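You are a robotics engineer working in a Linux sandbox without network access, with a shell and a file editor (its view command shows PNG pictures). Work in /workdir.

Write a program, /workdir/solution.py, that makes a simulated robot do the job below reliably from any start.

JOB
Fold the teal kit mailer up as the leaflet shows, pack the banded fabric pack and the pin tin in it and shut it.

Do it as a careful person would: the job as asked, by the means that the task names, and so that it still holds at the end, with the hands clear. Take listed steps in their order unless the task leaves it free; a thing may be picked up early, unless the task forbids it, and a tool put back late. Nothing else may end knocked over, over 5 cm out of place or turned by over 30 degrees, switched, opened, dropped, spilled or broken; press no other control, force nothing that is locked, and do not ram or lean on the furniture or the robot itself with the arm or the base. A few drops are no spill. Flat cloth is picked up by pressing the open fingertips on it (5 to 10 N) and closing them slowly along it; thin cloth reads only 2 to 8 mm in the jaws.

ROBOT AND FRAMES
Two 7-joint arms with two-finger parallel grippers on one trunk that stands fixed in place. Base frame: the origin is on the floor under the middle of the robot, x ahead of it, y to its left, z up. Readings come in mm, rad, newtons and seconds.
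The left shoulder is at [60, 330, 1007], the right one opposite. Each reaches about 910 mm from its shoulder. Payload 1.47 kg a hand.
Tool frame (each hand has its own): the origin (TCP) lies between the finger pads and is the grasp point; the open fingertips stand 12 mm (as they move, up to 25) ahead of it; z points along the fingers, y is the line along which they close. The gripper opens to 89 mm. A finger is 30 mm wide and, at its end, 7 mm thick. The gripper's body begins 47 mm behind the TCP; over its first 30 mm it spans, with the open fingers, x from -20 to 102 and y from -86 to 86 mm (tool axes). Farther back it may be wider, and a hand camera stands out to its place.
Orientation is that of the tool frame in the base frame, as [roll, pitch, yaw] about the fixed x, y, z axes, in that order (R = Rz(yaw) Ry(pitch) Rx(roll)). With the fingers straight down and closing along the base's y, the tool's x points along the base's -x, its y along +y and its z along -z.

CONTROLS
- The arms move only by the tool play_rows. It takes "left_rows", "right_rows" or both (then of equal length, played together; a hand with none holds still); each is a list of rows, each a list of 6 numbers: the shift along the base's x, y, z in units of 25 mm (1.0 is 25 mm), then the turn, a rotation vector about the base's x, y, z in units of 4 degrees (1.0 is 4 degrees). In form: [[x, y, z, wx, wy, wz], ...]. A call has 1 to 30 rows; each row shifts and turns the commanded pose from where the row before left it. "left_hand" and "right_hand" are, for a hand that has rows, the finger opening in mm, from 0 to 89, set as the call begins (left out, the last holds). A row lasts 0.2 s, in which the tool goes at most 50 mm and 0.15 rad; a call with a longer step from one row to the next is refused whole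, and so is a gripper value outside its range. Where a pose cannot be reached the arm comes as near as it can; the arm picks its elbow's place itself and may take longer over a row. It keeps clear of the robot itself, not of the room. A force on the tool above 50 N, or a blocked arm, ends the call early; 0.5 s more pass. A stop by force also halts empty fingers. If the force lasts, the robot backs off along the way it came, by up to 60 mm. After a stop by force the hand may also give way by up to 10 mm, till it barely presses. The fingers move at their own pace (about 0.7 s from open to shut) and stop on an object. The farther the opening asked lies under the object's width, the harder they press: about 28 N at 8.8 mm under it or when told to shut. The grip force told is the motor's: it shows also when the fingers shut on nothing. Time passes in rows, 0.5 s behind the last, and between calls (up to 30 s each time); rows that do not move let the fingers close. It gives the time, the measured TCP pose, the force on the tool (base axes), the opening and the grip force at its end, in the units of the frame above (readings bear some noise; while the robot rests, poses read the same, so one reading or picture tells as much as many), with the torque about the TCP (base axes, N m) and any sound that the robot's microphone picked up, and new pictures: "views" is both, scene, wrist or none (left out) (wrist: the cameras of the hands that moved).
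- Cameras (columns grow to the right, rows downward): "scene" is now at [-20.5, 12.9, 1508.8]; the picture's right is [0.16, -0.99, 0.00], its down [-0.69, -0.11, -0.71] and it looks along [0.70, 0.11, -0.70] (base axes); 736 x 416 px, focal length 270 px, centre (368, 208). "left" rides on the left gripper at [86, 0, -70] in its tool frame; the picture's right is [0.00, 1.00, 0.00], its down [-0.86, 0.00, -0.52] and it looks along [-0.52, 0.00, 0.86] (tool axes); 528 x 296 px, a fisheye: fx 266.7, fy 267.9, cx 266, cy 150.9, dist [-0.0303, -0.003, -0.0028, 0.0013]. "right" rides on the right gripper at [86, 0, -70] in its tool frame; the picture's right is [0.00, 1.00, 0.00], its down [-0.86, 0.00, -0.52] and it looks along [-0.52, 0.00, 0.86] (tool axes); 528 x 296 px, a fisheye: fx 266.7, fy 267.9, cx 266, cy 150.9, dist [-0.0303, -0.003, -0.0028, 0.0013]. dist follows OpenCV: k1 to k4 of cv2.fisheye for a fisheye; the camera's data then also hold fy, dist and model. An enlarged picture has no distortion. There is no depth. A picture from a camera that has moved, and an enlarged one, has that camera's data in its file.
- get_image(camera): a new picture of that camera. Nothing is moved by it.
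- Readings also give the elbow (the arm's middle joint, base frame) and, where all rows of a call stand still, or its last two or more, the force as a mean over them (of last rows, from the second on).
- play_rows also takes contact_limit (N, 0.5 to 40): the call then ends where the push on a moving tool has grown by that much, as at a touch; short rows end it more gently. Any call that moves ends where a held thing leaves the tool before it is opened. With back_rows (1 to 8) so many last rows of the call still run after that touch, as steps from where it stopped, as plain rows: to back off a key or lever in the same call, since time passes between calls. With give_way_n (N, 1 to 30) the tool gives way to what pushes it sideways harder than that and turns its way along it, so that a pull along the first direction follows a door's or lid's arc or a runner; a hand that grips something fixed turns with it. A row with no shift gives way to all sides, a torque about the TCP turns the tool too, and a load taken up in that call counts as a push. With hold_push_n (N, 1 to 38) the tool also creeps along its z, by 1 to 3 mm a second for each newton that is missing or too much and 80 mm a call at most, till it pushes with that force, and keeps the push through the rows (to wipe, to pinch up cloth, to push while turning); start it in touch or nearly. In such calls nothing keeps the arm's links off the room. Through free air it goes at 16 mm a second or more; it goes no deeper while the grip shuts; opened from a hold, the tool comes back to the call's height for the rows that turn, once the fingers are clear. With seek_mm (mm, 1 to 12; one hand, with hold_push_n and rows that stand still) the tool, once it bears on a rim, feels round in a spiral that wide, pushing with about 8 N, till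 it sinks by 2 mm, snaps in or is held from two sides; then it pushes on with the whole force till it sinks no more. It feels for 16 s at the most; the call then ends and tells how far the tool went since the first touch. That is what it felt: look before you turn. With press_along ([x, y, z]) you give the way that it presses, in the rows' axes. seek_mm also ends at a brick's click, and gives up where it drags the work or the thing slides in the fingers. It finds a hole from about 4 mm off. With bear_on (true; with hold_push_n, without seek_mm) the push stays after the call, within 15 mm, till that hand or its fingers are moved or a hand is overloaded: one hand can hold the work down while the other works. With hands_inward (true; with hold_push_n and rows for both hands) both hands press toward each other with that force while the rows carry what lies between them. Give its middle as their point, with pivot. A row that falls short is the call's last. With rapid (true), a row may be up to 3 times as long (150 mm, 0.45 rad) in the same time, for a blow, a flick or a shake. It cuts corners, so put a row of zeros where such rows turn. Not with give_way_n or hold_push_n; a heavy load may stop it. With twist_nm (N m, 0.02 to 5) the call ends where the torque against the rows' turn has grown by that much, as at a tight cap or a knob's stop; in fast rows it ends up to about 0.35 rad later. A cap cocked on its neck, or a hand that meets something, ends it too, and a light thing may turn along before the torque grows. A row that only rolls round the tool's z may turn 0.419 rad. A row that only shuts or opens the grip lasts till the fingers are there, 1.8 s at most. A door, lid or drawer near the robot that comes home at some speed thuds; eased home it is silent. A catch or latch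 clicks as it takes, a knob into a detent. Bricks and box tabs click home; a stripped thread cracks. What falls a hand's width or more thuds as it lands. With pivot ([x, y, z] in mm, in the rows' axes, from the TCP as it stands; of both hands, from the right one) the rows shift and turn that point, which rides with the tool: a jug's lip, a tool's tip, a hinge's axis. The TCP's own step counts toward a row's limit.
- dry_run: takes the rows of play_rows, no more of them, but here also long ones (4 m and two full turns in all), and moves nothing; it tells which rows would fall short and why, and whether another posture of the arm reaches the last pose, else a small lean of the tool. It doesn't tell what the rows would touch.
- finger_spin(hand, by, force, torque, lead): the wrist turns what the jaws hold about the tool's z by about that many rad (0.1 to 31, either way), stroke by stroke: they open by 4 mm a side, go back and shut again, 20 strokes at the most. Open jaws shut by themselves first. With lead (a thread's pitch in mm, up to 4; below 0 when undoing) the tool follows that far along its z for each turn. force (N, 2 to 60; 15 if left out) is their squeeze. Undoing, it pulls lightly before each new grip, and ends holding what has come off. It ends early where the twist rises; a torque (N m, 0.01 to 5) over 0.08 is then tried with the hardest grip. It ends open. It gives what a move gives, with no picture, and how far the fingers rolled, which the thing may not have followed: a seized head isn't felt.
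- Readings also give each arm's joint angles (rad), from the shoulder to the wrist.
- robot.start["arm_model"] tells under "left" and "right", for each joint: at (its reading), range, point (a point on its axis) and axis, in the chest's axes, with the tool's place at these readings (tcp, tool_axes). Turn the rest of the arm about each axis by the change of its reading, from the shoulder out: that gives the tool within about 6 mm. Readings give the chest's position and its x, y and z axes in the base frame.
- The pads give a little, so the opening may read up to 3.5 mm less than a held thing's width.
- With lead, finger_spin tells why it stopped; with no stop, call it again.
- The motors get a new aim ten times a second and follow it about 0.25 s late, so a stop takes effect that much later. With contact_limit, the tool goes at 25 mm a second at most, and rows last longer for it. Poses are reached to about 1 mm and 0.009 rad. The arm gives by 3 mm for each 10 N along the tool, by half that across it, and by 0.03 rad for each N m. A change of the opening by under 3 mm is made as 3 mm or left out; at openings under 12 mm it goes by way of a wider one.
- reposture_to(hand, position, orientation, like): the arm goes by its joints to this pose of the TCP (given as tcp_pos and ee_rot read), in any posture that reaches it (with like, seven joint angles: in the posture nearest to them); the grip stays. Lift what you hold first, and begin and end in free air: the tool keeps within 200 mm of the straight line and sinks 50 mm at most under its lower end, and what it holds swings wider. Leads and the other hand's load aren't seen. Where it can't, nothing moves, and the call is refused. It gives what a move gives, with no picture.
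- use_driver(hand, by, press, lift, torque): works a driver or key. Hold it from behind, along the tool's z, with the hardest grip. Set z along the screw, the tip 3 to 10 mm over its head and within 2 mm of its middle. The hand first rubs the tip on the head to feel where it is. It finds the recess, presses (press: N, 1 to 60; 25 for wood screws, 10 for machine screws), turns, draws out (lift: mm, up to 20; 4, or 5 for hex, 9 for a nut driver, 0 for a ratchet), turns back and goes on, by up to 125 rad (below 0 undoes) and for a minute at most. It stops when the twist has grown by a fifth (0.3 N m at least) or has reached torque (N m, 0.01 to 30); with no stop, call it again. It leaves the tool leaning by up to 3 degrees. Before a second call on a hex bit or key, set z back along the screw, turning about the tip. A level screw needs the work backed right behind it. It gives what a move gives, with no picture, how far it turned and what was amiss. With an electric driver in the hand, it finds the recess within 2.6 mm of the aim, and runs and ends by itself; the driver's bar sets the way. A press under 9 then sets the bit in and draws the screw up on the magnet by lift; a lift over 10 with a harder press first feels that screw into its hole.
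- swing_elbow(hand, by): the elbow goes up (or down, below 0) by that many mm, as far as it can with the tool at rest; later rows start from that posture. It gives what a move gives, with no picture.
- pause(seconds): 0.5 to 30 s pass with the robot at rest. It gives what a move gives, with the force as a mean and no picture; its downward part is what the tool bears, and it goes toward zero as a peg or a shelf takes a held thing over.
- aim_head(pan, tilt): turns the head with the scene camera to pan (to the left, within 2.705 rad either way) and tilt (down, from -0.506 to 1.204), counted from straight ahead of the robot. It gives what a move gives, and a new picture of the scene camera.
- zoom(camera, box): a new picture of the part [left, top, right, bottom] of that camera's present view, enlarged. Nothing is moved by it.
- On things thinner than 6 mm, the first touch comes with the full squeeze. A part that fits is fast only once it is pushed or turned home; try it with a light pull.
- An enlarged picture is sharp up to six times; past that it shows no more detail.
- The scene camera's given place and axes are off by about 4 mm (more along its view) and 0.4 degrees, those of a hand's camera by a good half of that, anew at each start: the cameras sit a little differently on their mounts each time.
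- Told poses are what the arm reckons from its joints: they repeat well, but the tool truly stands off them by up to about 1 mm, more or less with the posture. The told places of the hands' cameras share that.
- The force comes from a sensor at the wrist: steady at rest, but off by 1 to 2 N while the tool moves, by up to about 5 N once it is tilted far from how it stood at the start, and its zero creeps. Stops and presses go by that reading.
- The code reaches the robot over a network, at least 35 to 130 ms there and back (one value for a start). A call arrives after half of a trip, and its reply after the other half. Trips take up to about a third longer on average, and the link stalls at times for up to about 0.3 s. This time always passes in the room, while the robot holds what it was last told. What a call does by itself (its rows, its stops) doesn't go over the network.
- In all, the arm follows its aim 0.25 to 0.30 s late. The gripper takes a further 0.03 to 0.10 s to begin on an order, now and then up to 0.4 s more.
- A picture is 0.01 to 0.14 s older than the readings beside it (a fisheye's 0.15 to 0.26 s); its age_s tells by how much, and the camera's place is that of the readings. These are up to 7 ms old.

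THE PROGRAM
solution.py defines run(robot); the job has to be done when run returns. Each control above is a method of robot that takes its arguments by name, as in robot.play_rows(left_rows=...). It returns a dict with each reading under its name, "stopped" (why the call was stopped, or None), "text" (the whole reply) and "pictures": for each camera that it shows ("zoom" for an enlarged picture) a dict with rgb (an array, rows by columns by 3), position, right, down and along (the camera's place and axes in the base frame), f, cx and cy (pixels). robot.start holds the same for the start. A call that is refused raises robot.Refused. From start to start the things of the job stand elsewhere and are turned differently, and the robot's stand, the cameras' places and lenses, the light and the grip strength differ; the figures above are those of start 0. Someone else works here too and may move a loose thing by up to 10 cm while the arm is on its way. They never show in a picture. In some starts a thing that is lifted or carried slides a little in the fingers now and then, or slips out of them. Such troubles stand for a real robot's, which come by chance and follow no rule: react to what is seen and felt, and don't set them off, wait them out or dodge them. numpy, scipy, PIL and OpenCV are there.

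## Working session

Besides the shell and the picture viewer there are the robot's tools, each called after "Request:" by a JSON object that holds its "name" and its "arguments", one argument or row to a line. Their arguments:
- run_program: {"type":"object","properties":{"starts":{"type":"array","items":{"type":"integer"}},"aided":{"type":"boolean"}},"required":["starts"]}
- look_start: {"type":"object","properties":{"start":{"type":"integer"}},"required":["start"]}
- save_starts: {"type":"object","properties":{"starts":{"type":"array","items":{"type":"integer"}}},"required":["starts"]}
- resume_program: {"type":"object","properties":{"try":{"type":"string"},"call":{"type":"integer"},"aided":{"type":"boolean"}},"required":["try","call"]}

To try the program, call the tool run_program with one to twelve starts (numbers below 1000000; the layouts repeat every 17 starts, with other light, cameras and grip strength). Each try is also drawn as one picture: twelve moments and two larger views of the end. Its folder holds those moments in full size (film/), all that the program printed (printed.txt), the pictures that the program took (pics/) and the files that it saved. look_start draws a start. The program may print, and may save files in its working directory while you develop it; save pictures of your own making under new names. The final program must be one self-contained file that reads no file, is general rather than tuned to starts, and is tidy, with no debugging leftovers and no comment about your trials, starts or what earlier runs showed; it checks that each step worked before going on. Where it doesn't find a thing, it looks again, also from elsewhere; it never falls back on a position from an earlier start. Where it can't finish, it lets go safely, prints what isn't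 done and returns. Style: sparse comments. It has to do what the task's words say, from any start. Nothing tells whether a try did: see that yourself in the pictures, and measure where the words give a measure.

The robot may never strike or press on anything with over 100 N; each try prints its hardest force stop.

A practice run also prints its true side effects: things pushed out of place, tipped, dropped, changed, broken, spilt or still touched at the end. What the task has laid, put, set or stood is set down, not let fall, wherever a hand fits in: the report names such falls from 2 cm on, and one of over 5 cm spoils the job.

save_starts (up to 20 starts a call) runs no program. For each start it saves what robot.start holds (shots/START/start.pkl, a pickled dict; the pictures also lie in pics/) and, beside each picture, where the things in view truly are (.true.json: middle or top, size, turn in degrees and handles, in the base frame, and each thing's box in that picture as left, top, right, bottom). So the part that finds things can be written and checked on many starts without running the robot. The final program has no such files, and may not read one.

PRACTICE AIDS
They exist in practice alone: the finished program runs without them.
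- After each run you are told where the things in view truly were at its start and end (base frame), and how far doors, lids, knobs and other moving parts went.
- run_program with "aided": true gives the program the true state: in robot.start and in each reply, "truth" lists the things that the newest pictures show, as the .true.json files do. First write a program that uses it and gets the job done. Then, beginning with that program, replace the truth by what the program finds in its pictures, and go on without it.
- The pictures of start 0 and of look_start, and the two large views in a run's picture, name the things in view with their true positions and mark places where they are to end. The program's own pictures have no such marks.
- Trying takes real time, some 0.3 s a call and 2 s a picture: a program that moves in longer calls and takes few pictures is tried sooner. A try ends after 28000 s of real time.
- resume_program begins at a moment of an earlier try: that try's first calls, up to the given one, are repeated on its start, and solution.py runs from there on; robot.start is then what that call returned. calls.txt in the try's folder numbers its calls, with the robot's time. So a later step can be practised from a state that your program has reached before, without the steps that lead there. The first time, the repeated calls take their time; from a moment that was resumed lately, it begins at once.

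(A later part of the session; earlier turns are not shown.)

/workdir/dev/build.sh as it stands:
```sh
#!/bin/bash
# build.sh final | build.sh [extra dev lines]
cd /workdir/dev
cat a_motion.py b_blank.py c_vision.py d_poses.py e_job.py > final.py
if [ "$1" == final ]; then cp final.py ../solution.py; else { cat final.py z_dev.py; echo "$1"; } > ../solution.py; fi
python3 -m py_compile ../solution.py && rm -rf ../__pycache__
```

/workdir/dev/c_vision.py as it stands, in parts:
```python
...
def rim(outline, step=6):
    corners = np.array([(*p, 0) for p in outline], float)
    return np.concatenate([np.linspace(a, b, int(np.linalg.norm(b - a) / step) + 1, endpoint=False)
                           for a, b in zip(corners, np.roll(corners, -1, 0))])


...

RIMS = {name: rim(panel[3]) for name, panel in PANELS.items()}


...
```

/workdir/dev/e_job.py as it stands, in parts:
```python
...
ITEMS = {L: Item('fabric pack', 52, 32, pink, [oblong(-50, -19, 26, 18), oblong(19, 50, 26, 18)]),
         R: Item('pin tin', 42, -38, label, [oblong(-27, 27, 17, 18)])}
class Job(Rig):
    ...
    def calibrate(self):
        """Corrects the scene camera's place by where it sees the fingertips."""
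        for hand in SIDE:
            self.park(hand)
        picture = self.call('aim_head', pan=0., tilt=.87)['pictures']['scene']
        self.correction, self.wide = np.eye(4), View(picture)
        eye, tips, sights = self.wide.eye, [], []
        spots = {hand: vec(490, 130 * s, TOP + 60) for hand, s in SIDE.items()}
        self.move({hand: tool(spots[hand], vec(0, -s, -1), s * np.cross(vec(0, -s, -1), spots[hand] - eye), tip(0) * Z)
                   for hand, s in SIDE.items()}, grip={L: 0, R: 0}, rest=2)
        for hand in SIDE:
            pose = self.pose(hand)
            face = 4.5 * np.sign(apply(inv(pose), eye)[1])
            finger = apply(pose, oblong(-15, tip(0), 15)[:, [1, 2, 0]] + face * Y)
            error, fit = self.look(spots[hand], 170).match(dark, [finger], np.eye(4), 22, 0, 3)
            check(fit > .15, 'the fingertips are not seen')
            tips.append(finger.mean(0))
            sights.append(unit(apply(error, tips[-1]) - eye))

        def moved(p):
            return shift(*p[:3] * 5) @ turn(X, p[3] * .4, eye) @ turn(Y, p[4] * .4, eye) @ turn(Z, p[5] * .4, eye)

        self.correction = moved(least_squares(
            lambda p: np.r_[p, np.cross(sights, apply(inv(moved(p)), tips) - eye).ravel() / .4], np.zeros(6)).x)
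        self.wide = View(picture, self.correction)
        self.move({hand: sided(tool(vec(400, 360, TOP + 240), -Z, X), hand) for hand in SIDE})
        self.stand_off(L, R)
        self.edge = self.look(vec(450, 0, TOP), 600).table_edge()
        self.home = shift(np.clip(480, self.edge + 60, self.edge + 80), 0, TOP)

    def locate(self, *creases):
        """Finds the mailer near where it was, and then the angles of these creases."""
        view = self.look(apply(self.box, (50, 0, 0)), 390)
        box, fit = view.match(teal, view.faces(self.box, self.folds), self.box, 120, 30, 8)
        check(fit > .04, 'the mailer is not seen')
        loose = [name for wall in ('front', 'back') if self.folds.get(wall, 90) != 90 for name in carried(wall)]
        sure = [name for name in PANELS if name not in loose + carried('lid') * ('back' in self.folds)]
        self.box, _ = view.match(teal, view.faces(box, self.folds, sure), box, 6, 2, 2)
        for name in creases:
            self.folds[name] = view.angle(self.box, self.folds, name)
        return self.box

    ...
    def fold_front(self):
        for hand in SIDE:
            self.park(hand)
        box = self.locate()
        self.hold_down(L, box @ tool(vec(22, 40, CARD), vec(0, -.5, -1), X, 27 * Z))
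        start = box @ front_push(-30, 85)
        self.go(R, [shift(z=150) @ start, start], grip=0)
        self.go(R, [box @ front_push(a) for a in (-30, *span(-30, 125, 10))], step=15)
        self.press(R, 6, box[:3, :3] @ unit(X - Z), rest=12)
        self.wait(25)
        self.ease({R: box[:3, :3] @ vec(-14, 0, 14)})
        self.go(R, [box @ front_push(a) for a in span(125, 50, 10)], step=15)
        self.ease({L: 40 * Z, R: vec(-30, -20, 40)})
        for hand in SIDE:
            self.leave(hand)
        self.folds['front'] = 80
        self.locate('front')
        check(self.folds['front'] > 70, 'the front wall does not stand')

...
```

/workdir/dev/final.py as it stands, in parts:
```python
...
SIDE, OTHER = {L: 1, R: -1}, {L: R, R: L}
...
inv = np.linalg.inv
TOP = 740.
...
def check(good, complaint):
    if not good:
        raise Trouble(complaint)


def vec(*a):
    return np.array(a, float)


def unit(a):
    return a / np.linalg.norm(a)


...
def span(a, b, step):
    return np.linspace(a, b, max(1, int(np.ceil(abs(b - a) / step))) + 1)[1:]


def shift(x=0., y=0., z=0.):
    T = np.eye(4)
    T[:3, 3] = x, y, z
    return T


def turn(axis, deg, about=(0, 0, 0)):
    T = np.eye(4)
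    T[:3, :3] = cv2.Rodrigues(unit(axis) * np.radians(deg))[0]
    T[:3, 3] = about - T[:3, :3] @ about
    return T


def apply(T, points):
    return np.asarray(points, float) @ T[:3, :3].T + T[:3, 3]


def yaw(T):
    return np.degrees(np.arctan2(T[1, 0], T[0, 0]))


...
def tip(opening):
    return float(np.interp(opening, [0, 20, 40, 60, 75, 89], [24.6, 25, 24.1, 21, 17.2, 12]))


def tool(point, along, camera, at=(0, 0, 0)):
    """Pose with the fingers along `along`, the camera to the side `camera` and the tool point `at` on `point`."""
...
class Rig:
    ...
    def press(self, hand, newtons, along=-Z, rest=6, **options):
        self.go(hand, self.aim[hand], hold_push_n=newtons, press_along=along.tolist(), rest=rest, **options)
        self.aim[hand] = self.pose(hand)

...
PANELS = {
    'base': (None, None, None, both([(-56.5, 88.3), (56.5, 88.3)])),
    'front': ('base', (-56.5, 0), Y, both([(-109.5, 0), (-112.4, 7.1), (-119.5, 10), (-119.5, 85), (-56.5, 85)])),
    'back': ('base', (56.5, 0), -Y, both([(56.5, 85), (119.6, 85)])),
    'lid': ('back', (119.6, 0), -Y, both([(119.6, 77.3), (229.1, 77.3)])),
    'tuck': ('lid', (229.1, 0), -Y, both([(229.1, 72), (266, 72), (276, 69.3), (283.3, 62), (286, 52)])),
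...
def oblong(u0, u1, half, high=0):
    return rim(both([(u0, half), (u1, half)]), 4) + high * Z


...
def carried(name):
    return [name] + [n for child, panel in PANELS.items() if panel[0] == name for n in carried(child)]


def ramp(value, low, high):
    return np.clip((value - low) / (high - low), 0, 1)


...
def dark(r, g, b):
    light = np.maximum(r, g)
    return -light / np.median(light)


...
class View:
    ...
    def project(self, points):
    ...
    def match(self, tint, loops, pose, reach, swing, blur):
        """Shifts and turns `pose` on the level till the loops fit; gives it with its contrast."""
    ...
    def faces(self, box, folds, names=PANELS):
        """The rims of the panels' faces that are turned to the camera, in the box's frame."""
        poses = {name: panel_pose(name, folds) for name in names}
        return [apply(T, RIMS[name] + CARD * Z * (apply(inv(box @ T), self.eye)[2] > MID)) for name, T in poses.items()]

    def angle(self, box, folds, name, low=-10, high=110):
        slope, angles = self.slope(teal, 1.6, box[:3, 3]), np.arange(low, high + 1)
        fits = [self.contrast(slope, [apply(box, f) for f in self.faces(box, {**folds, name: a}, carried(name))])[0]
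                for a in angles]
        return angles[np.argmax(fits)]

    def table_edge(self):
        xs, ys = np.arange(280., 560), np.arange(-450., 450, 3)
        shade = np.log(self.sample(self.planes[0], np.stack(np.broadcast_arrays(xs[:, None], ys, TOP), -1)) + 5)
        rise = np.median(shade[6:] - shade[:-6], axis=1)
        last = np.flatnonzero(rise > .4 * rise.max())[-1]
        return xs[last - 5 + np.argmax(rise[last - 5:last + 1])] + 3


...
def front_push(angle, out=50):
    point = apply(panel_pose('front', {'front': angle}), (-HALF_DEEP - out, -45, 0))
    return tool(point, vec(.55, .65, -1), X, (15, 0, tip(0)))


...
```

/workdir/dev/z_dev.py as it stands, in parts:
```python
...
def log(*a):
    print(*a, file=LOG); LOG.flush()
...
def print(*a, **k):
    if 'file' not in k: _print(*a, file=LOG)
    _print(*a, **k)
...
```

View /tmp/m.png

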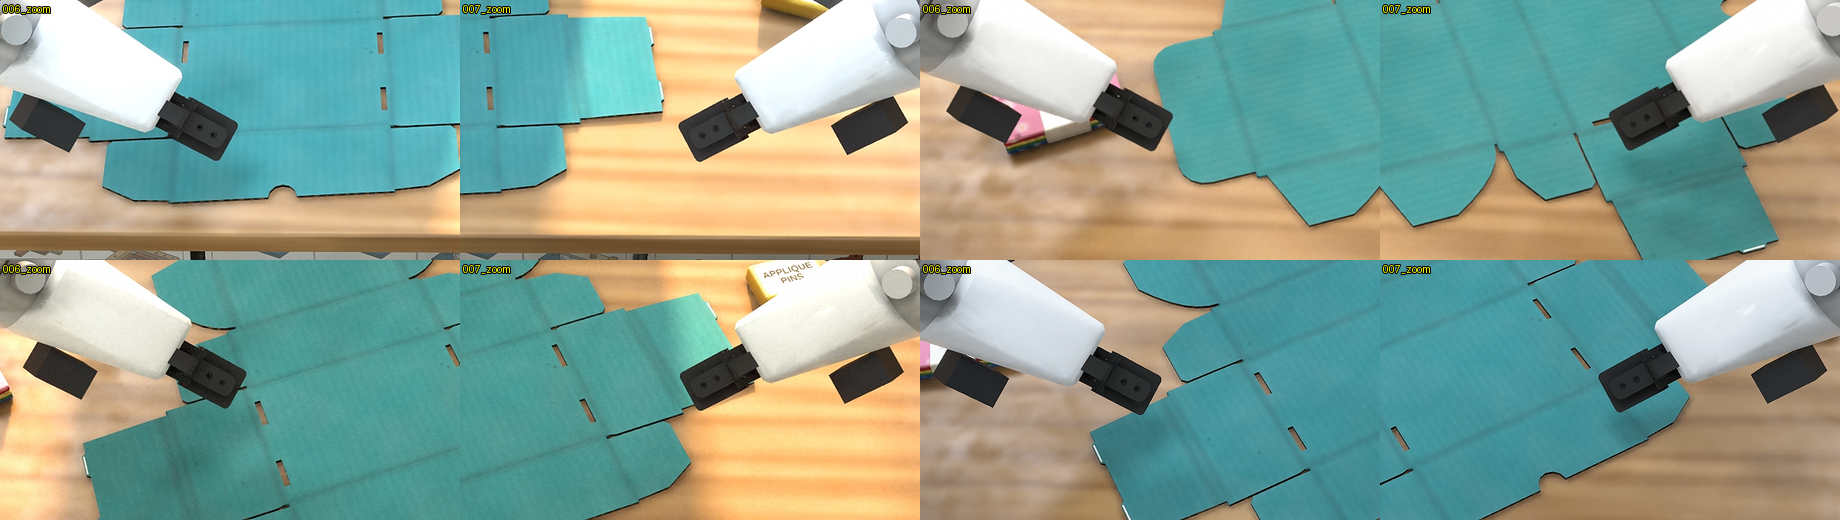

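```bash
cd /workdir/dev; python3 - <<'EOF'
p='c_vision.py'; s=open(p).read()
s=s.replace("    return -light / np.median(light)","    return 1 - ramp(light / np.median(light), .25, .65)")
open(p,'w').write(s)
p='e_job.py'; s=open(p).read()
s=s.replace("""            finger = apply(pose, oblong(-15, tip(0), 15)[:, [1, 2, 0]] + face * Y)
""","""            finger = apply(pose, [(x, face, z) for z, x, _ in oblong(-12, tip(0), 15) if z > -12])
""")
open(p,'w').write(s)
EOF
./build.sh ""; cat > ld.py <<'EOF'
from final import *
import json,pickle,glob
from PIL import Image
np.set_printoptions(precision=1, suppress=True, linewidth=220)
def load(f):
    f=f[:-4] if f.endswith('.png') else f
    p=json.load(open(f+'.json')); p['rgb']=np.array(Image.open(f+'.png').convert('RGB')); return p
def pics(run): return sorted(glob.glob(f'/workdir/runs/{run}/pics/*.png'))
def truth(f): return {t['name']:t for t in json.load(open(f[:-4]+'.true.json'))['things']}
def draw(v,loops,im=None,col=(255,0,0)):
    im=v.picture['rgb'].copy() if im is None else im
    for l in loops: cv2.polylines(im,[np.round(v.project(l)*16).astype(np.int32)],True,col,1,cv2.LINE_AA,4)
    return im
def calib(run):
    fs=[f for f in pics(run) if 'zoom' in f][:2]
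    tips,sights=[],[]
    for f,(hand,s) in zip(fs,SIDE.items()):
        v=View(load(f)); eye=v.eye; spot=vec(490,130*s,TOP+60)
        pose=tool(spot, vec(0, -s, -1), s * np.cross(vec(0, -s, -1), spot - eye), tip(0) * Z)
        face = 4.5 * np.sign(apply(inv(pose), eye)[1])
        finger = apply(pose, [(x, face, z) for z, x, _ in oblong(-12, tip(0), 15) if z > -12])
        error, fit = v.match(dark, [finger], np.eye(4), 22, 0, 3)
        calib.info=getattr(calib,'info','')+f'{error[:2,3]} {fit:.2f} '
        tips.append(finger.mean(0)); sights.append(unit(apply(error, tips[-1]) - eye))
    def moved(p):
        return shift(*p[:3] * 5) @ turn(X, p[3] * .4, eye) @ turn(Y, p[4] * .4, eye) @ turn(Z, p[5] * .4, eye)
    p=least_squares(lambda p: np.r_[p, np.cross(sights, apply(inv(moved(p)), tips) - eye).ravel() / .4], np.zeros(6)).x
    calib.info+=f'p {p}'
    return moved(p)
EOF
ls ../runs/044_start4/pics | sed -n 9,16p; cat > t1.py <<'EOF'
from ld import *
T={0:[(642,407),(687,-251),(599,100,4)],4:[(552,222),(632,-372)],8:[(550,365)],11:[(580,302),None,(554,-34,28)]}
for k in (0,4,8,11):
    run=f'044_start{k}'; calib.info=''; C=calib(run); print(k,calib.info)
    fs=[f for f in pics(run) if 'zoom' in f]
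    v=View(load(fs[2]),C); print('  edge',v.table_edge())
    for hand,t in zip(SIDE,T[k]):
        if t is None: continue
        it=ITEMS[hand]; p,fit=v.match(it.tint,it.loops,shift(*t,TOP),20,90,3); print('  ',it.name,p[:2,3]-t,round(fit,2))
EOF
python3 t1.py
```

```text
006_zoom.json
006_zoom.png
007_zoom.json
007_zoom.png
011_zoom.json
011_zoom.png
015_zoom.json
015_zoom.png
0 [-7.1  3. ] 0.70 [-7.5  3. ] 0.76 p [ 0.8 -0.2 -0.3 -0.3 -0.6 -0.1]
  edge 448.0
   fabric pack [1.1 0.8] 0.49
   pin tin [-0.4  0. ] 0.4
4 [-1.1 -6.8] 0.79 [-0.8 -6.8] 0.72 p [ 0.1  0.5 -0.   0.6 -0.1  0.3]
  edge 397.0
   fabric pack [-0.4 -0.8] 0.35
   pin tin [-3.4 -0.4] 0.34
8 [ 3.  -1.9] 0.72 [0.8 0.8] 0.76 p [-1.1  0.1  1.3 -0.5  0.1  0.7]
  edge 398.0
   fabric pack [-0.8 -1.9] 0.19
11 [-4.5  1.1] 0.74 [-2.2  1.5] 0.73 p [ 0.2 -0.1  0.1  0.4 -0.3 -0.8]
  edge 398.0
   fabric pack [-0.4 -0.4] 0.42
```

```bash
cd /workdir/dev; cat >> ld.py <<'EOF'
def zoom_of(run,n):
    ns=[int(l.split()[0]) for l in open(f'/workdir/runs/{run}/calls.txt') if l.split()[-1]=='zoom']
    return [f for f in pics(run) if 'zoom' in f][ns.index(n)]
def fitbox(v,box,folds,creases):
    folds=dict(folds)
    box, fit = v.match(teal, v.faces(box, folds), box, 120, 30, 8)
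    loose = [name for wall in ('front', 'back') if folds.get(wall, 90) != 90 for name in carried(wall)]
    sure = [name for name in PANELS if name not in loose + carried('lid') * ('back' in folds)]
    box, f2 = v.match(teal, v.faces(box, folds, sure), box, 6, 2, 2)
    for name in creases: folds[name] = v.angle(box, folds, name)
    print(box[:2,3],round(yaw(box),1),round(fit,3),round(f2,3),{n:int(folds[n]) for n in creases})
    return box,folds
EOF
cat > t1.py <<'EOF'
from ld import *
ims=[]
E={'right back ear':85,'right front ear':85}
for k,cases in {0:[(69,(499,-9,1),{'front':80},['front']),(100,(502,13,8),{'front':73,'back':72},['back']),(138,(466,0,21),{'front':73,'back':82},['back']),(199,(513,20,0),{'front':73,'back':90,**E},['front','back',*E])],
   11:[(176,(453,10,10),{'front':76,'back':81},['back']),(257,(480,-4,0),{'front':76,'back':88,**E},['front','back',*E])]}.items():
    run=f'044_start{k}'; C=calib(run)
    for n,b,folds,cr in cases:
        v=View(load(zoom_of(run,n)),C); print(k,n,b,end=' -> ')
        box,f=fitbox(v,shift(*b[:2],TOP)@turn(Z,b[2]),folds,cr)
        ims.append(draw(v,[apply(box,l) for l in v.faces(box,f)])[20:400,80:660])
Image.fromarray(np.vstack([np.hstack(ims[i:i+3]) for i in (0,3)])).save('/tmp/m.png')
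EOF
python3 t1.py
```

```text
0 69 (499, -9, 1) -> [498.5  -8. ] 1.0 0.233 0.242 {'front': 73}
0 100 (502, 13, 8) -> [501.5  13.8] 7.3 0.2 0.246 {'back': 66}
0 138 (466, 0, 21) -> [464.9   1.2] 20.3 0.187 0.255 {'back': 87}
0 199 (513, 20, 0) -> [512.5  21.6] -0.5 0.177 0.192 {'front': 73, 'back': 78, 'right back ear': -10, 'right front ear': 1}
11 176 (453, 10, 10) -> [452.5   9.9] 10.2 0.234 0.241 {'back': 79}
11 257 (480, -4, 0) -> [481.   -3.6] 0.3 0.17 0.252 {'front': 77, 'back': 61, 'right back ear': 78, 'right front ear': 0}
```

View /tmp/m.png

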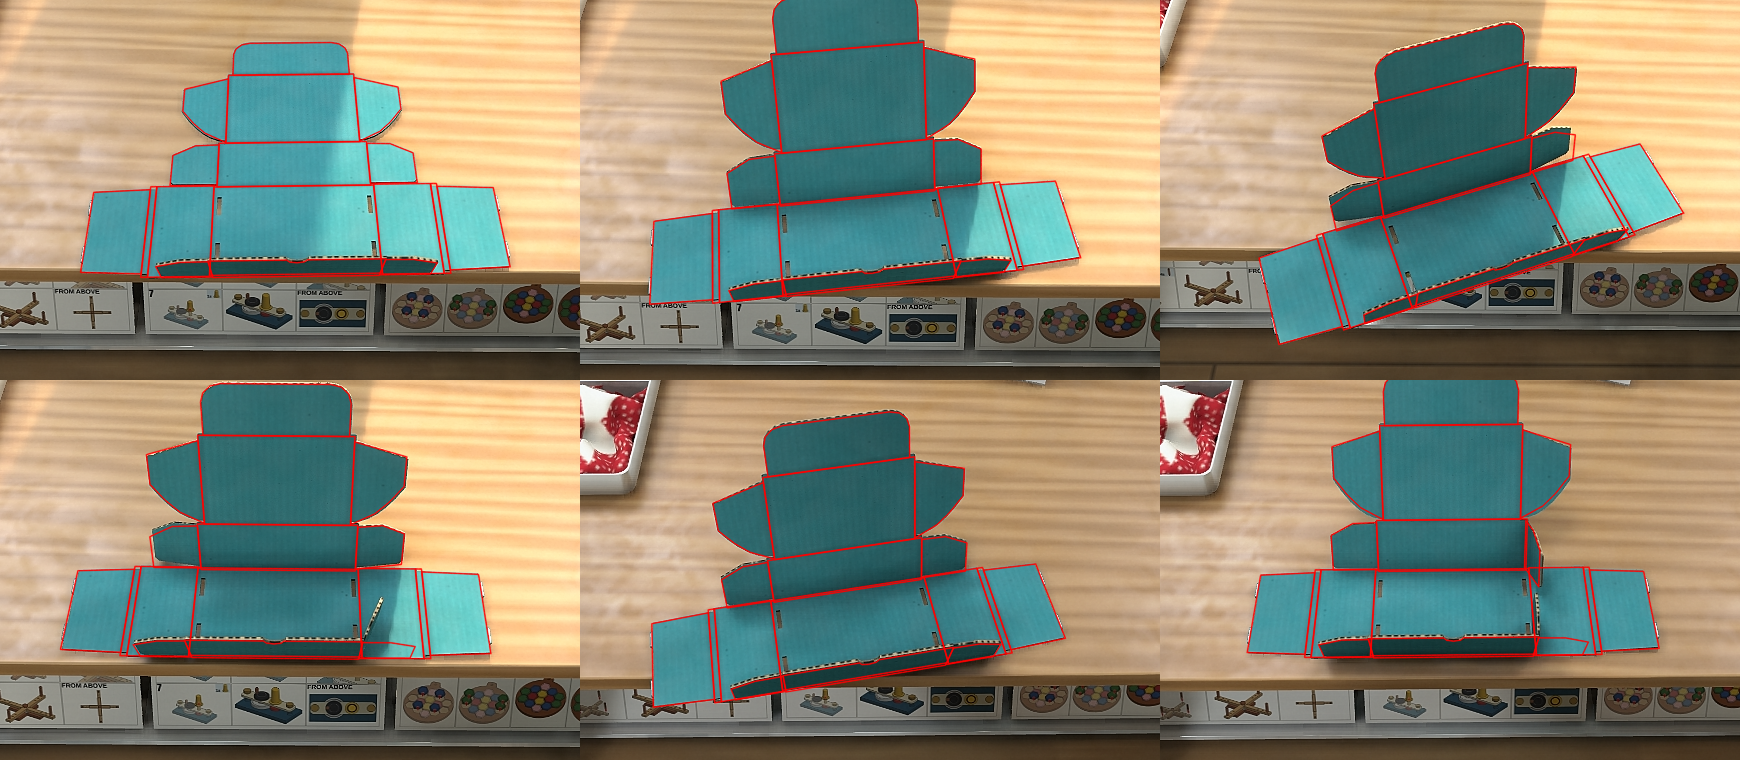

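```bash
cd /workdir/dev; python3 - <<'EOF'
p='c_vision.py'; s=open(p).read()
s=s.replace("""RIMS = {name: rim(panel[3]) for name, panel in PANELS.items()}
""","""# An ear's lower edge is left out, as it lines up with the side panel's.
RIMS = {name: np.array([p for p in rim(panel[3]) if 'ear' not in name or abs(p[0]) > 90]) for name, panel in PANELS.items()}
""")
open(p,'w').write(s)
p='e_job.py'; s=open(p).read()
s=s.replace("check(fit > .04,","check(fit > .08,").replace("check(fit > .15, 'the fingertips","check(fit > .4, 'the fingertips")
s=s.replace("""        start = box @ front_push(-30, 85)
""","""        first = self.folds.get('front', 0) - 30
        start = box @ front_push(first, 85)
""").replace("for a in (-30, *span(-30, 125, 10))]","for a in (first, *span(first, 125, 10))]").replace("self.press(R, 6, box","self.press(R, 10, box").replace("self.folds['front'] > 70","self.folds['front'] > 78")
open(p,'w').write(s)
EOF
./build.sh ""; python3 t1.py | tail -3; cat > sum.sh <<'EOF'
#!/bin/bash
# sum.sh run [pattern]
for d in /workdir/runs/$1*; do echo "--- $(basename $d)"; grep -E "${2:-^==|   >|!!|Trouble}" $d/log.txt | sed 's/; the commanded.*//; s/approached as far as the arm can//' | awk '/^==/{h=$2" "$3 $4 $5; next} {print substr(h" "$0,1,210); h="  "}' ; done
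EOF
chmod +x sum.sh
```

```text
0 199 (513, 20, 0) -> [512.5  21.1] -0.5 0.185 0.207 {'front': 73, 'back': 78, 'right back ear': -10, 'right front ear': 65}
11 176 (453, 10, 10) -> [452.5   9.9] 10.2 0.23 0.241 {'back': 79}
11 257 (480, -4, 0) -> [481.   -3.6] 0.3 0.176 0.252 {'front': 77, 'back': 61, 'right back ear': 79, 'right front ear': 89}
```

Request:
{"name": "run_program", "arguments": {
  "starts": [0,4,8,11],
  "aided": true
}}

```text
start 0: the program ran to its end; ended at 695 s after 295 calls; force stops 0; side effects: none; picture: runs/045_start0/film.png
truly, at the start (base frame, mm): teal kit mailer middle [599.0, 100.0, 741.0], turned -86.0 degrees; banded fabric pack middle [642.0, 407.0, 749.0], turned -108.0 degrees; teal kit mailer inside top [603.0, 100.0, 743.0], turned -86.0 degrees; pin tin middle [687.0, -251.0, 749.0], turned -109.0 degrees; teal kit mailer left front ear middle [505.0, 204.0, 741.0], turned to -0.0 degrees (shut 90.0, open 0.0); teal kit mailer left inner wall middle [586.0, 289.0, 741.0], turned to 0.0 degrees (shut 90.0, open 0.0); teal kit mailer left wall top middle [589.0, 255.0, 741.0], turned to 0.0 degrees (shut 90.0, open 0.0); teal kit mailer left outer wall middle [591.0, 220.0, 741.0], turned to -0.0 degrees (shut 90.0, open 0.0); teal kit mailer front wall middle [511.0, 94.0, 741.0], turned to 0.0 degrees (shut 90.0, open 0.0); teal kit mailer left back ear middle [678.0, 216.0, 741.0], turned to 0.0 degrees (shut 90.0, open 0.0); teal kit mailer back wall middle [687.0, 106.0, 741.0], turned to -0.0 degrees (shut 90.0, open 0.0); teal kit mailer right front ear middle [520.0, -15.0, 741.0], turned to -0.0 degrees (shut 90.0, open 0.0); teal kit mailer left lid wing middle [767.0, 212.0, 741.0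], turned to 0.0 degrees (shut 90.0, open 0.0); teal kit mailer right outer wall middle [607.0, -20.0, 741.0], turned to -0.0 degrees (shut 90.0, open 0.0)
truly, at the end (base frame, mm): teal kit mailer middle [509.0, -5.0, 741.0], turned -90.0 degrees; banded fabric pack middle [528.0, 470.0, 749.0], turned -120.0 degrees; teal kit mailer inside top [513.0, -5.0, 743.0], turned -90.0 degrees; pin tin middle [528.0, -470.0, 749.0], turned -60.0 degrees; teal kit mailer right inner wall middle [511.0, -194.0, 742.0], turned to 0.2 degrees (shut 90.0, open 0.0); teal kit mailer left wall top middle [508.0, 132.0, 785.0], turned to 41.4 degrees (shut 90.0, open 0.0); teal kit mailer left inner wall middle [508.0, 109.0, 808.0], turned to 59.5 degrees (shut 90.0, open 0.0); teal kit mailer right wall top middle [511.0, -160.0, 742.0], turned to 0.6 degrees (shut 90.0, open 0.0); teal kit mailer right lid wing middle [580.0, -105.0, 859.0], turned to 0.7 degrees (shut 90.0, open 0.0); teal kit mailer left lid wing middle [578.0, 96.0, 859.0], turned to 1.1 degrees (shut 90.0, open 0.0); teal kit mailer right front ear middle [473.0, -95.0, 775.0], turned to 79.6 degrees (shut 90.0, open 0.0); teal kit mailer left outer wall middle [508.0, 108.0, 762.0], turned to 39.9 degrees (shut 90.0, open 0.0); teal kit mailer left front ear middle [471.0, 83.0, 775.0], turned to 82.2 degrees (shut 90.0, open 0.0); teal kit mailer right outer wall middle [510.0, -125.0, 742.0], turned to 0.1 degrees (shut 90.0, open 0.0); teal kit mailer right back ear middle [545.0, -94.0, 774.0], turned to 80.4 degrees (shut 90.0, open 0.0); teal kit mailer left back ear middle [544.0, 85.0, 774.0], turned to 78.7 degrees (shut 90.0, open 0.0)
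truly, parts that move: teal kit mailer left front ear turns from 90 (shut) to 0 (open) degrees: -0 at the start, -0.4 to 156.3 on the way, 82.2 at the end; teal kit mailer left inner wall turns from 90 (shut) to 0 (open) degrees: 0 at the start, -0.1 to 111.5 on the way, 59.5 at the end; teal kit mailer left wall top turns from 90 (shut) to 0 (open) degrees: 0 at the start, 0 to 76.3 on the way, 41.4 at the end; teal kit mailer left outer wall turns from 90 (shut) to 0 (open) degrees: -0 at the start, -0.2 to 90.4 on the way, 39.9 at the end; teal kit mailer front wall turns from 90 (shut) to 0 (open) degrees: 0 at the start, 0 to 134.4 on the way, 80.2 at the end; teal kit mailer left back ear turns from 90 (shut) to 0 (open) degrees: 0 at the start, -27.8 to 150.1 on the way, 78.7 at the end; teal kit mailer back wall turns from 90 (shut) to 0 (open) degrees: -0 at the start, -0.2 to 148.1 on the way, 83.4 at the end; teal kit mailer right front ear turns from 90 (shut) to 0 (open) degrees: -0 at the start, -0.4 to 152.8 on the way, 79.6 at the end
Trouble: the back wall does not stand upright
Trouble: the tabs of the left wall do not click home
Trouble: the left wall does not roll over
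Trouble: the left wall does not roll over
Not done: roll the left wall over, roll the right wall over, pack the fabric pack, pack the pin tin, fold the left wing, fold the right wing, fold the tuck flap, shut the lid

start 4: the program ran to its end; ended at 815 s after 335 calls; force stops 0; side effects: none; picture: runs/045_start4/film.png
truly, at the start (base frame, mm): teal kit mailer middle [630.0, -135.0, 741.0], turned 17.0 degrees; banded fabric pack middle [552.0, 222.0, 749.0], turned -69.0 degrees; teal kit mailer inside top [628.0, -132.0, 743.0], turned 17.0 degrees; pin tin middle [632.0, -372.0, 749.0], turned -121.0 degrees; teal kit mailer left lid wing middle [483.0, 3.0, 741.0], turned to 0.0 degrees (shut 90.0, open 0.0); teal kit mailer tuck flap middle [555.0, 111.0, 741.0], turned to -0.0 degrees (shut 90.0, open 0.0); teal kit mailer lid middle [579.0, 32.0, 741.0], turned to -0.0 degrees (shut 90.0, open 0.0); teal kit mailer left inner wall middle [448.0, -190.0, 741.0], turned to 0.0 degrees (shut 90.0, open 0.0); teal kit mailer left wall top middle [481.0, -180.0, 741.0], turned to 0.0 degrees (shut 90.0, open 0.0); teal kit mailer left outer wall middle [515.0, -170.0, 741.0], turned to -0.0 degrees (shut 90.0, open 0.0); teal kit mailer left back ear middle [499.0, -84.0, 741.0], turned to 0.0 degrees (shut 90.0, open 0.0); teal kit mailer left front ear middle [549.0, -250.0, 741.0], turned to -0.0 degrees (shut 90.0, open 0.0); teal kit mailer back wall middle [604.0, -51.0, 741.0], turned to -0.0 degrees (shut 90.0, open 0.0); teal kit mailer right lid wing middle [675.0, 61.0, 741.0], turned to 0.0 degrees (shut 90.0, open 0.0); teal kit mailer right back ear middle [710.0, -21.0, 741.0], turned to 0.0 degrees (shut 90.0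, open 0.0); teal kit mailer front wall middle [655.0, -219.0, 741.0], turned to 0.0 degrees (shut 90.0, open 0.0)
truly, at the end (base frame, mm): teal kit mailer middle [477.0, -6.0, 741.0], turned -90.0 degrees; banded fabric pack middle [478.0, 471.0, 749.0], turned -120.0 degrees; teal kit mailer inside top [481.0, -6.0, 743.0], turned -90.0 degrees; pin tin middle [475.0, -468.0, 749.0], turned -60.0 degrees; teal kit mailer right inner wall middle [476.0, -196.0, 742.0], turned to 0.2 degrees (shut 90.0, open 0.0); teal kit mailer left inner wall middle [478.0, 115.0, 819.0], turned to 31.6 degrees (shut 90.0, open 0.0); teal kit mailer left wall top middle [478.0, 128.0, 788.0], turned to 41.2 degrees (shut 90.0, open 0.0); teal kit mailer right lid wing middle [550.0, -107.0, 859.0], turned to 0.7 degrees (shut 90.0, open 0.0); teal kit mailer right wall top middle [476.0, -161.0, 742.0], turned to 0.9 degrees (shut 90.0, open 0.0); teal kit mailer left lid wing middle [551.0, 93.0, 859.0], turned to 1.1 degrees (shut 90.0, open 0.0); teal kit mailer right front ear middle [440.0, -95.0, 775.0], turned to 80.2 degrees (shut 90.0, open 0.0); teal kit mailer right outer wall middle [477.0, -126.0, 742.0], turned to 0.2 degrees (shut 90.0, open 0.0); teal kit mailer left outer wall middle [478.0, 105.0, 763.0], turned to 43.0 degrees (shut 90.0, open 0.0); teal kit mailer left front ear middle [441.0, 83.0, 775.0], turned to 80.9 degrees (shut 90.0, open 0.0); teal kit mailer right back ear middle [513.0, -96.0, 775.0], turned to 79.6 degrees (shut 90.0, open 0.0); teal kit mailer left back ear middle [514.0, 84.0, 775.0], turned to 77.5 degrees (shut 90.0, open 0.0)
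truly, parts that move: teal kit mailer left lid wing turns from 90 (shut) to 0 (open) degrees: 0 at the start, -0.3 to 2.5 on the way, 1.1 at the end; teal kit mailer tuck flap turns from 90 (shut) to 0 (open) degrees: -0 at the start, -0 to -0 on the way, 0 at the end; teal kit mailer lid turns from 90 (shut) to 0 (open) degrees: -0 at the start, -0 to 8 on the way, 0 at the end; teal kit mailer left inner wall turns from 90 (shut) to 0 (open) degrees: 0 at the start, 0 to 67.5 on the way, 31.6 at the end; teal kit mailer left wall top turns from 90 (shut) to 0 (open) degrees: 0 at the start, 0 to 76.8 on the way, 41.2 at the end; teal kit mailer left outer wall turns from 90 (shut) to 0 (open) degrees: -0 at the start, -0 to 90.4 on the way, 43 at the end; teal kit mailer left back ear turns from 90 (shut) to 0 (open) degrees: 0 at the start, -27.8 to 152 on the way, 77.5 at the end; teal kit mailer left front ear turns from 90 (shut) to 0 (open) degrees: -0 at the start, -3.7 to 154.3 on the way, 80.9 at the end
Trouble: the front wall does not stand
Trouble: the back wall does not stand upright
Trouble: stopped in row 4 (left hand): the held thing left the tool; the commanded pose is now the measured one
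Trouble: stopped in row 4 (left hand): the held thing left the tool; the commanded pose is now the measured one
Trouble: the left wall does not roll over
Not done: roll the left wall over, roll the right wall over, pack the fabric pack, pack the pin tin, fold the left wing, fold the right wing, fold the tuck flap, shut the lid

start 8: the program ran to its end; ended at 710 s after 297 calls; force stops 0; side effects: none; picture: runs/045_start8/film.png
truly, at the start (base frame, mm): teal kit mailer middle [511.0, 30.0, 741.0], turned -69.0 degrees; banded fabric pack middle [550.0, 365.0, 749.0], turned -146.0 degrees; teal kit mailer inside top [515.0, 32.0, 743.0], turned -69.0 degrees; pin tin middle [645.0, -233.0, 749.0], turned -73.0 degrees; teal kit mailer right front ear middle [469.0, -103.0, 741.0], turned to -0.0 degrees (shut 90.0, open 0.0); teal kit mailer left inner wall middle [443.0, 207.0, 741.0], turned to 0.0 degrees (shut 90.0, open 0.0); teal kit mailer left wall top middle [455.0, 175.0, 741.0], turned to 0.0 degrees (shut 90.0, open 0.0); teal kit mailer left outer wall middle [468.0, 143.0, 741.0], turned to -0.0 degrees (shut 90.0, open 0.0); teal kit mailer right outer wall middle [554.0, -82.0, 741.0], turned to -0.0 degrees (shut 90.0, open 0.0); teal kit mailer right wall top middle [566.0, -114.0, 741.0], turned to 0.0 degrees (shut 90.0, open 0.0); teal kit mailer left back ear middle [552.0, 164.0, 741.0], turned to 0.0 degrees (shut 90.0, open 0.0); teal kit mailer front wall middle [429.0, -1.0, 741.0], turned to 0.0 degrees (shut 90.0, open 0.0); teal kit mailer right inner wall middle [579.0, -146.0, 741.0], turned to 0.0 degrees (shut 90.0, open 0.0); teal kit mailer left front ear middle [391.0, 102.0, 741.0], turned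 to -0.0 degrees (shut 90.0, open 0.0); teal kit mailer left lid wing middle [638.0, 187.0, 741.0], turned to 0.0 degrees (shut 90.0, open 0.0); teal kit mailer right back ear middle [631.0, -41.0, 741.0], turned to 0.0 degrees (shut 90.0, open 0.0)
truly, at the end (base frame, mm): teal kit mailer middle [478.0, -8.0, 741.0], turned -90.0 degrees; banded fabric pack middle [478.0, 471.0, 749.0], turned -120.0 degrees; teal kit mailer inside top [482.0, -8.0, 743.0], turned -90.0 degrees; pin tin middle [479.0, -473.0, 749.0], turned -60.0 degrees; teal kit mailer right inner wall middle [478.0, -197.0, 742.0], turned to 0.3 degrees (shut 90.0, open 0.0); teal kit mailer left inner wall middle [478.0, 113.0, 819.0], turned to 32.7 degrees (shut 90.0, open 0.0); teal kit mailer left wall top middle [478.0, 127.0, 788.0], turned to 41.4 degrees (shut 90.0, open 0.0); teal kit mailer right lid wing middle [553.0, -108.0, 858.0], turned to 0.7 degrees (shut 90.0, open 0.0); teal kit mailer right wall top middle [478.0, -163.0, 742.0], turned to 0.6 degrees (shut 90.0, open 0.0); teal kit mailer left lid wing middle [553.0, 92.0, 858.0], turned to 1.2 degrees (shut 90.0, open 0.0); teal kit mailer right front ear middle [442.0, -97.0, 775.0], turned to 80.5 degrees (shut 90.0, open 0.0); teal kit mailer right outer wall middle [478.0, -128.0, 742.0], turned to 0.2 degrees (shut 90.0, open 0.0); teal kit mailer left outer wall middle [478.0, 103.0, 763.0], turned to 43.2 degrees (shut 90.0, open 0.0); teal kit mailer left front ear middle [442.0, 81.0, 775.0], turned to 80.8 degrees (shut 90.0, open 0.0); teal kit mailer right back ear middle [515.0, -98.0, 775.0], turned to 79.3 degrees (shut 90.0, open 0.0); teal kit mailer left back ear middle [515.0, 82.0, 775.0], turned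 to 77.1 degrees (shut 90.0, open 0.0)
truly, parts that move: teal kit mailer right front ear turns from 90 (shut) to 0 (open) degrees: -0 at the start, -4.2 to 154 on the way, 80.5 at the end; teal kit mailer left inner wall turns from 90 (shut) to 0 (open) degrees: 0 at the start, 0 to 69.7 on the way, 32.7 at the end; teal kit mailer left wall top turns from 90 (shut) to 0 (open) degrees: 0 at the start, 0 to 77.9 on the way, 41.4 at the end; teal kit mailer left outer wall turns from 90 (shut) to 0 (open) degrees: -0 at the start, -0.1 to 90.4 on the way, 43.2 at the end; teal kit mailer right outer wall turns from 90 (shut) to 0 (open) degrees: -0 at the start, -0.1 to 2.3 on the way, 0.2 at the end; teal kit mailer right wall top turns from 90 (shut) to 0 (open) degrees: 0 at the start, -0.4 to 3.7 on the way, 0.6 at the end; teal kit mailer left back ear turns from 90 (shut) to 0 (open) degrees: 0 at the start, -27.2 to 152.4 on the way, 77.1 at the end; teal kit mailer front wall turns from 90 (shut) to 0 (open) degrees: 0 at the start, 0 to 136.8 on the way, 81.8 at the end
Trouble: the front wall does not stand
Trouble: the back wall does not stand upright
Trouble: stopped in row 4 (left hand): the held thing left the tool; the commanded pose is now the measured one
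Trouble: stopped in row 4 (left hand): the held thing left the tool; the commanded pose is now the measured one
Trouble: the left wall does not roll over
Not done: roll the left wall over, roll the right wall over, pack the fabric pack, pack the pin tin, fold the left wing, fold the right wing, fold the tuck flap, shut the lid

start 11: the program ran to its end; ended at 687 s after 293 calls; force stops 0; side effects: none; picture: runs/045_start11/film.png
truly, at the start (base frame, mm): teal kit mailer middle [554.0, -34.0, 741.0], turned -62.0 degrees; banded fabric pack middle [580.0, 302.0, 749.0], turned 102.0 degrees; teal kit mailer inside top [557.0, -32.0, 743.0], turned -62.0 degrees; pin tin middle [607.0, -306.0, 749.0], turned -82.0 degrees; teal kit mailer left inner wall middle [466.0, 133.0, 741.0], turned to 0.0 degrees (shut 90.0, open 0.0); teal kit mailer left wall top middle [482.0, 103.0, 741.0], turned to 0.0 degrees (shut 90.0, open 0.0); teal kit mailer left front ear middle [426.0, 23.0, 741.0], turned to -0.0 degrees (shut 90.0, open 0.0); teal kit mailer left outer wall middle [498.0, 72.0, 741.0], turned to -0.0 degrees (shut 90.0, open 0.0); teal kit mailer right front ear middle [528.0, -172.0, 741.0], turned to -0.0 degrees (shut 90.0, open 0.0); teal kit mailer front wall middle [476.0, -75.0, 741.0], turned to 0.0 degrees (shut 90.0, open 0.0); teal kit mailer left back ear middle [579.0, 103.0, 741.0], turned to 0.0 degrees (shut 90.0, open 0.0); teal kit mailer right outer wall middle [609.0, -140.0, 741.0], turned to -0.0 degrees (shut 90.0, open 0.0); teal kit mailer right wall top middle [626.0, -171.0, 741.0], turned to 0.0 degrees (shut 90.0, open 0.0); teal kit mailer right inner wall middle [642.0, -202.0, 741.0],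 turned to 0.0 degrees (shut 90.0, open 0.0); teal kit mailer back wall middle [632.0, 7.0, 741.0], turned to -0.0 degrees (shut 90.0, open 0.0); teal kit mailer left lid wing middle [662.0, 136.0, 741.0], turned to 0.0 degrees (shut 90.0, open 0.0)
truly, at the end (base frame, mm): teal kit mailer middle [477.0, -5.0, 741.0], turned -90.0 degrees; banded fabric pack middle [478.0, 470.0, 749.0], turned 60.0 degrees; teal kit mailer inside top [481.0, -5.0, 743.0], turned -90.0 degrees; pin tin middle [478.0, -469.0, 749.0], turned -61.0 degrees; teal kit mailer right inner wall middle [479.0, -194.0, 742.0], turned to 0.2 degrees (shut 90.0, open 0.0); teal kit mailer left wall top middle [477.0, 132.0, 785.0], turned to 45.0 degrees (shut 90.0, open 0.0); teal kit mailer left inner wall middle [477.0, 107.0, 807.0], turned to 59.0 degrees (shut 90.0, open 0.0); teal kit mailer right lid wing middle [544.0, -105.0, 859.0], turned to 0.7 degrees (shut 90.0, open 0.0); teal kit mailer right wall top middle [478.0, -160.0, 742.0], turned to 0.9 degrees (shut 90.0, open 0.0); teal kit mailer left lid wing middle [542.0, 96.0, 859.0], turned to 1.1 degrees (shut 90.0, open 0.0); teal kit mailer right front ear middle [441.0, -94.0, 775.0], turned to 80.3 degrees (shut 90.0, open 0.0); teal kit mailer left outer wall middle [477.0, 108.0, 762.0], turned to 39.7 degrees (shut 90.0, open 0.0); teal kit mailer right outer wall middle [478.0, -125.0, 742.0], turned to 0.2 degrees (shut 90.0, open 0.0); teal kit mailer left front ear middle [440.0, 84.0, 775.0], turned to 80.7 degrees (shut 90.0, open 0.0); teal kit mailer right back ear middle [512.0, -94.0, 774.0], turned to 79.4 degrees (shut 90.0, open 0.0); teal kit mailer left back ear middle [511.0, 84.0, 774.0], turned to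 79.9 degrees (shut 90.0, open 0.0)
truly, parts that move: teal kit mailer left inner wall turns from 90 (shut) to 0 (open) degrees: 0 at the start, 0 to 110.9 on the way, 59 at the end; teal kit mailer left wall top turns from 90 (shut) to 0 (open) degrees: 0 at the start, 0 to 85.3 on the way, 45 at the end; teal kit mailer left front ear turns from 90 (shut) to 0 (open) degrees: -0 at the start, -0.3 to 154 on the way, 80.7 at the end; teal kit mailer left outer wall turns from 90 (shut) to 0 (open) degrees: -0 at the start, -0.1 to 90.4 on the way, 39.7 at the end; teal kit mailer right front ear turns from 90 (shut) to 0 (open) degrees: -0 at the start, -0.3 to 154 on the way, 80.3 at the end; teal kit mailer front wall turns from 90 (shut) to 0 (open) degrees: 0 at the start, 0 to 134.4 on the way, 80.2 at the end; teal kit mailer left back ear turns from 90 (shut) to 0 (open) degrees: 0 at the start, -28.8 to 152.6 on the way, 79.9 at the end; teal kit mailer right outer wall turns from 90 (shut) to 0 (open) degrees: -0 at the start, -0.1 to 2.3 on the way, 0.2 at the end
Trouble: the back wall does not stand upright
Trouble: the tabs of the left wall do not click home
Trouble: stopped in row 4 (left hand): the held thing left the tool; the commanded pose is now the measured one
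Trouble: the left wall does not roll over
Not done: roll the left wall over, roll the right wall over, pack the fabric pack, pack the pin tin, fold the left wing, fold the right wing, fold the tuck flap, shut the lid
```

```bash
cd /workdir; dev/sum.sh 045_start4 | sed -n '/fold_front/,$p' | head -48; grep -A32 -m1 "== .* roll_side" runs/045_start4/log.txt | grep -v match | cut -c1-150
```

```text
#88 fold_front()    > #91 box [444.   -0.7] 0.2 err [-1.  -0.7] 0.2 est  | 
      > #105 box [447.   -1.5] 2.0 err [-1.  -0.5] -0.0 est fro=78 | 
   Trouble: the front wall does not stand
      > #114 box [447.   -1.5] 2.0 err [-1.  -0.5] -0.0 est  | 
      > #128 box [448.5  -2.2] 2.2 err [-1.5 -0.2] 0.2 est fro=80 | fro=81
#128 raise_back()    > #131 box [448.5  -2.9] 2.4 err [-1.5 -0.9] 0.4 est fro=80 | fro=81
      > #159 box [471.   -2.2] 2.6 err [-1.  -0.2] -0.4 est bac=67 | 
#159 crease_back()    > #162 box [471.5  -3.2] 2.6 err [-0.5 -1.2] -0.4 est bac=67 | 
      > #175 box [448.9  -5.6] 9.5 err [-1.1 -0.6] -0.5 est bac=78 | 
   Trouble: the back wall does not stand upright
      > #184 box [448.9  -6.1] 9.5 err [-1.1 -1.1] -0.5 est bac=78 | 
      > #197 box [440.7  -8.3] 12.7 err [-1.3 -0.3] -0.3 est bac=88 | lbear=-13 rbear=-13
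#197 fold_ears('right',)    > #200 box [440.7  -8.3] 12.7 err [-1.3 -0.3] -0.3 est fro=80 | lbear=-13 rbear=-13
      > #220 box [476.5  -0.4] -0.0 err [-0.5 -0.4] -0.0 est fro=80 bac=76 rbear=81 rfear=84 | lbear=-13 rbear=80 rfear=80
#220 fold_ears('left',)    > #223 box [476.5  -0.9] -0.3 err [-0.5 -0.9] -0.3 est fro=80 | lbear=-13 rbear=80 rfear=80
      > #243 box [476.   -0.4] -0.2 err [-1.  -1.4] -0.2 est fro=81 bac=76 lbear=80 lfear=82 | lbear=80 lfear=81 rbear=80 rfear=80
#243 right_back()    > #245 box [476.   -0.4] -0.2 err [-1.  -1.4] -0.2 est bac=76 | lbear=80 lfear=81 rbear=80 rfear=80
      > #247 box [476.   -0.4] -0.2 err [-1.  -1.4] -0.2 est fro=81 | lbear=80 lfear=81 rbear=80 rfear=80
      > #259 box [476.   -0.3] -0.3 err [-1.  -1.3] -0.3 est bac=86 | lbear=80 lfear=81 rbear=80 rfear=80
#259 roll_side('left',)    > #262 box [476.   -0.3] -0.3 err [-1.  -1.3] -0.3 est fro=81 | lbear=80 lfear=81 rbear=80 rfear=80
   #277 t694 _run_code.roll_side l p[477.  72. 788.] F[-0. -1.  2.] w40.0   !! stopped in row 4 (left hand): the held thing left the tool
   Trouble: stopped in row 4 (left hand): the held thing left the tool
      > #286 box [475.5   6.5] 0.2 err [-1.5  4.5] 0.2 est fro=81 | lbear=80 lfear=81 linn=32 lout=49 ltop=41 rbear=80 rfear=80
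   #303 t743 _run_code.roll_side l p[479.  83. 788.] F[-1.  2.  3.] w42.0   !! stopped in row 4 (left hand): the held thing left the tool
   Trouble: stopped in row 4 (left hand): the held thing left the tool
      > #312 box [477.    1.2] -0.3 err [-1.   6.2] -0.3 est fro=81 | lbear=78 lfear=81 linn=32 lout=46 ltop=41 rbear=80 rfear=80
   Trouble: the left wall does not roll over
== #259 roll_side ('left',)
#260 t666 roll_side.park l p[400. 360. 980.] F[-0. -0.  0.] w0.0 
#261 t666 hold_front.park r p[ 400. -360.  980.] F[ 0. -1.  0.] w40.0 
   > #262 box [476.   -0.3] -0.3 err [-1.  -1.3] -0.3 est fro=81 | lbear=80 lfear=81 rbear=80 rfear=80
#263 t670 roll_side.hold_front r p[403. -65. 836.] F[ 0. -1.  0.] w40.0 
#264 t672 roll_side.hold_front r p[412. -45. 786.] F[ 0. -1.  1.] w40.0 
#265 t673 pinch.grip r p[412. -45. 786.] F[ 0. -1.  0.] w2.8 
#266 t674 roll_side.hold_front r p[419. -44. 787.] F[ 0. -1.  1.] w2.8 
#267 t676 _run_code.roll_side r p[347. -45. 787.] F[ 0. -1.  0.] w2.8 
#268 t678 _run_code.roll_side l p[367. 265. 727.] F[ 0. -0.  0.] w0.0 
#269 t680 _run_code.roll_side l p[367. 217. 727.] F[-0.  4.  1.] w0.0 
#270 t681 _run_code.roll_side l p[366. 217. 776.] F[-0.  0. -0.] w0.0 
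#271 t683 _run_code.roll_side l p[439. 217. 776.] F[-0.  0. -0.] w0.0 r p[419. -45. 787.] F[ 0. -2.  1.] w2.8 
#272 t686 _run_code.roll_side l p[474. 110. 875.] F[-1.  1.  1.] w0.0 
#273 t687 _run_code.roll_side l p[465. 131. 862.] F[0. 0. 0.] w53.6 
#274 t690 _run_code.roll_side l p[472.  76. 825.] F[0. 1. 2.] w54.0 
#275 t692 _run_code.roll_side l p[477.  69. 810.] F[0. 1. 3.] w51.2 
#276 t693 _run_code.roll_side l p[477.  68. 797.] F[-1.  0.  2.] w46.8 
#277 t694 _run_code.roll_side l p[477.  72. 788.] F[-0. -1.  2.] w40.0   !! stopped in row 4 (left hand): the held thing left the tool; the commanded 
Trouble: stopped in row 4 (left hand): the held thing left the tool; the commanded pose is now the measured one
#278 t696 leave.grip l p[477.  72. 788.] F[-0. -1.  1.] w56.4 
#279 t697 let_go.leave l p[477. 133. 910.] F[-0.  0. -0.] w56.0 
#280 t701 leave.park l p[400. 360. 980.] F[-0. -0.  0.] w56.0 
#281 t702 leave.grip r p[419. -45. 787.] F[ 0. -1.  0.] w18.8 
#282 t704 let_go.leave r p[ 417. -128.  910.] F[-0. -1.  0.] w18.8 
#283 t706 leave.park r p[ 400. -360.  980.] F[-0. -1.  0.] w18.8 
#284 t709 roll_side.park l p[400. 360. 980.] F[-0. -0.  0.] w56.0 
#285 t711 hold_front.park r p[ 400. -360.  980.] F[ 0. -1.  1.] w18.8 
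   > #286 box [475.5   6.5] 0.2 err [-1.5  4.5] 0.2 est fro=81 | lbear=80 lfear=81 linn=32 lout=49 ltop=41 rbear=80 rfear=80
```

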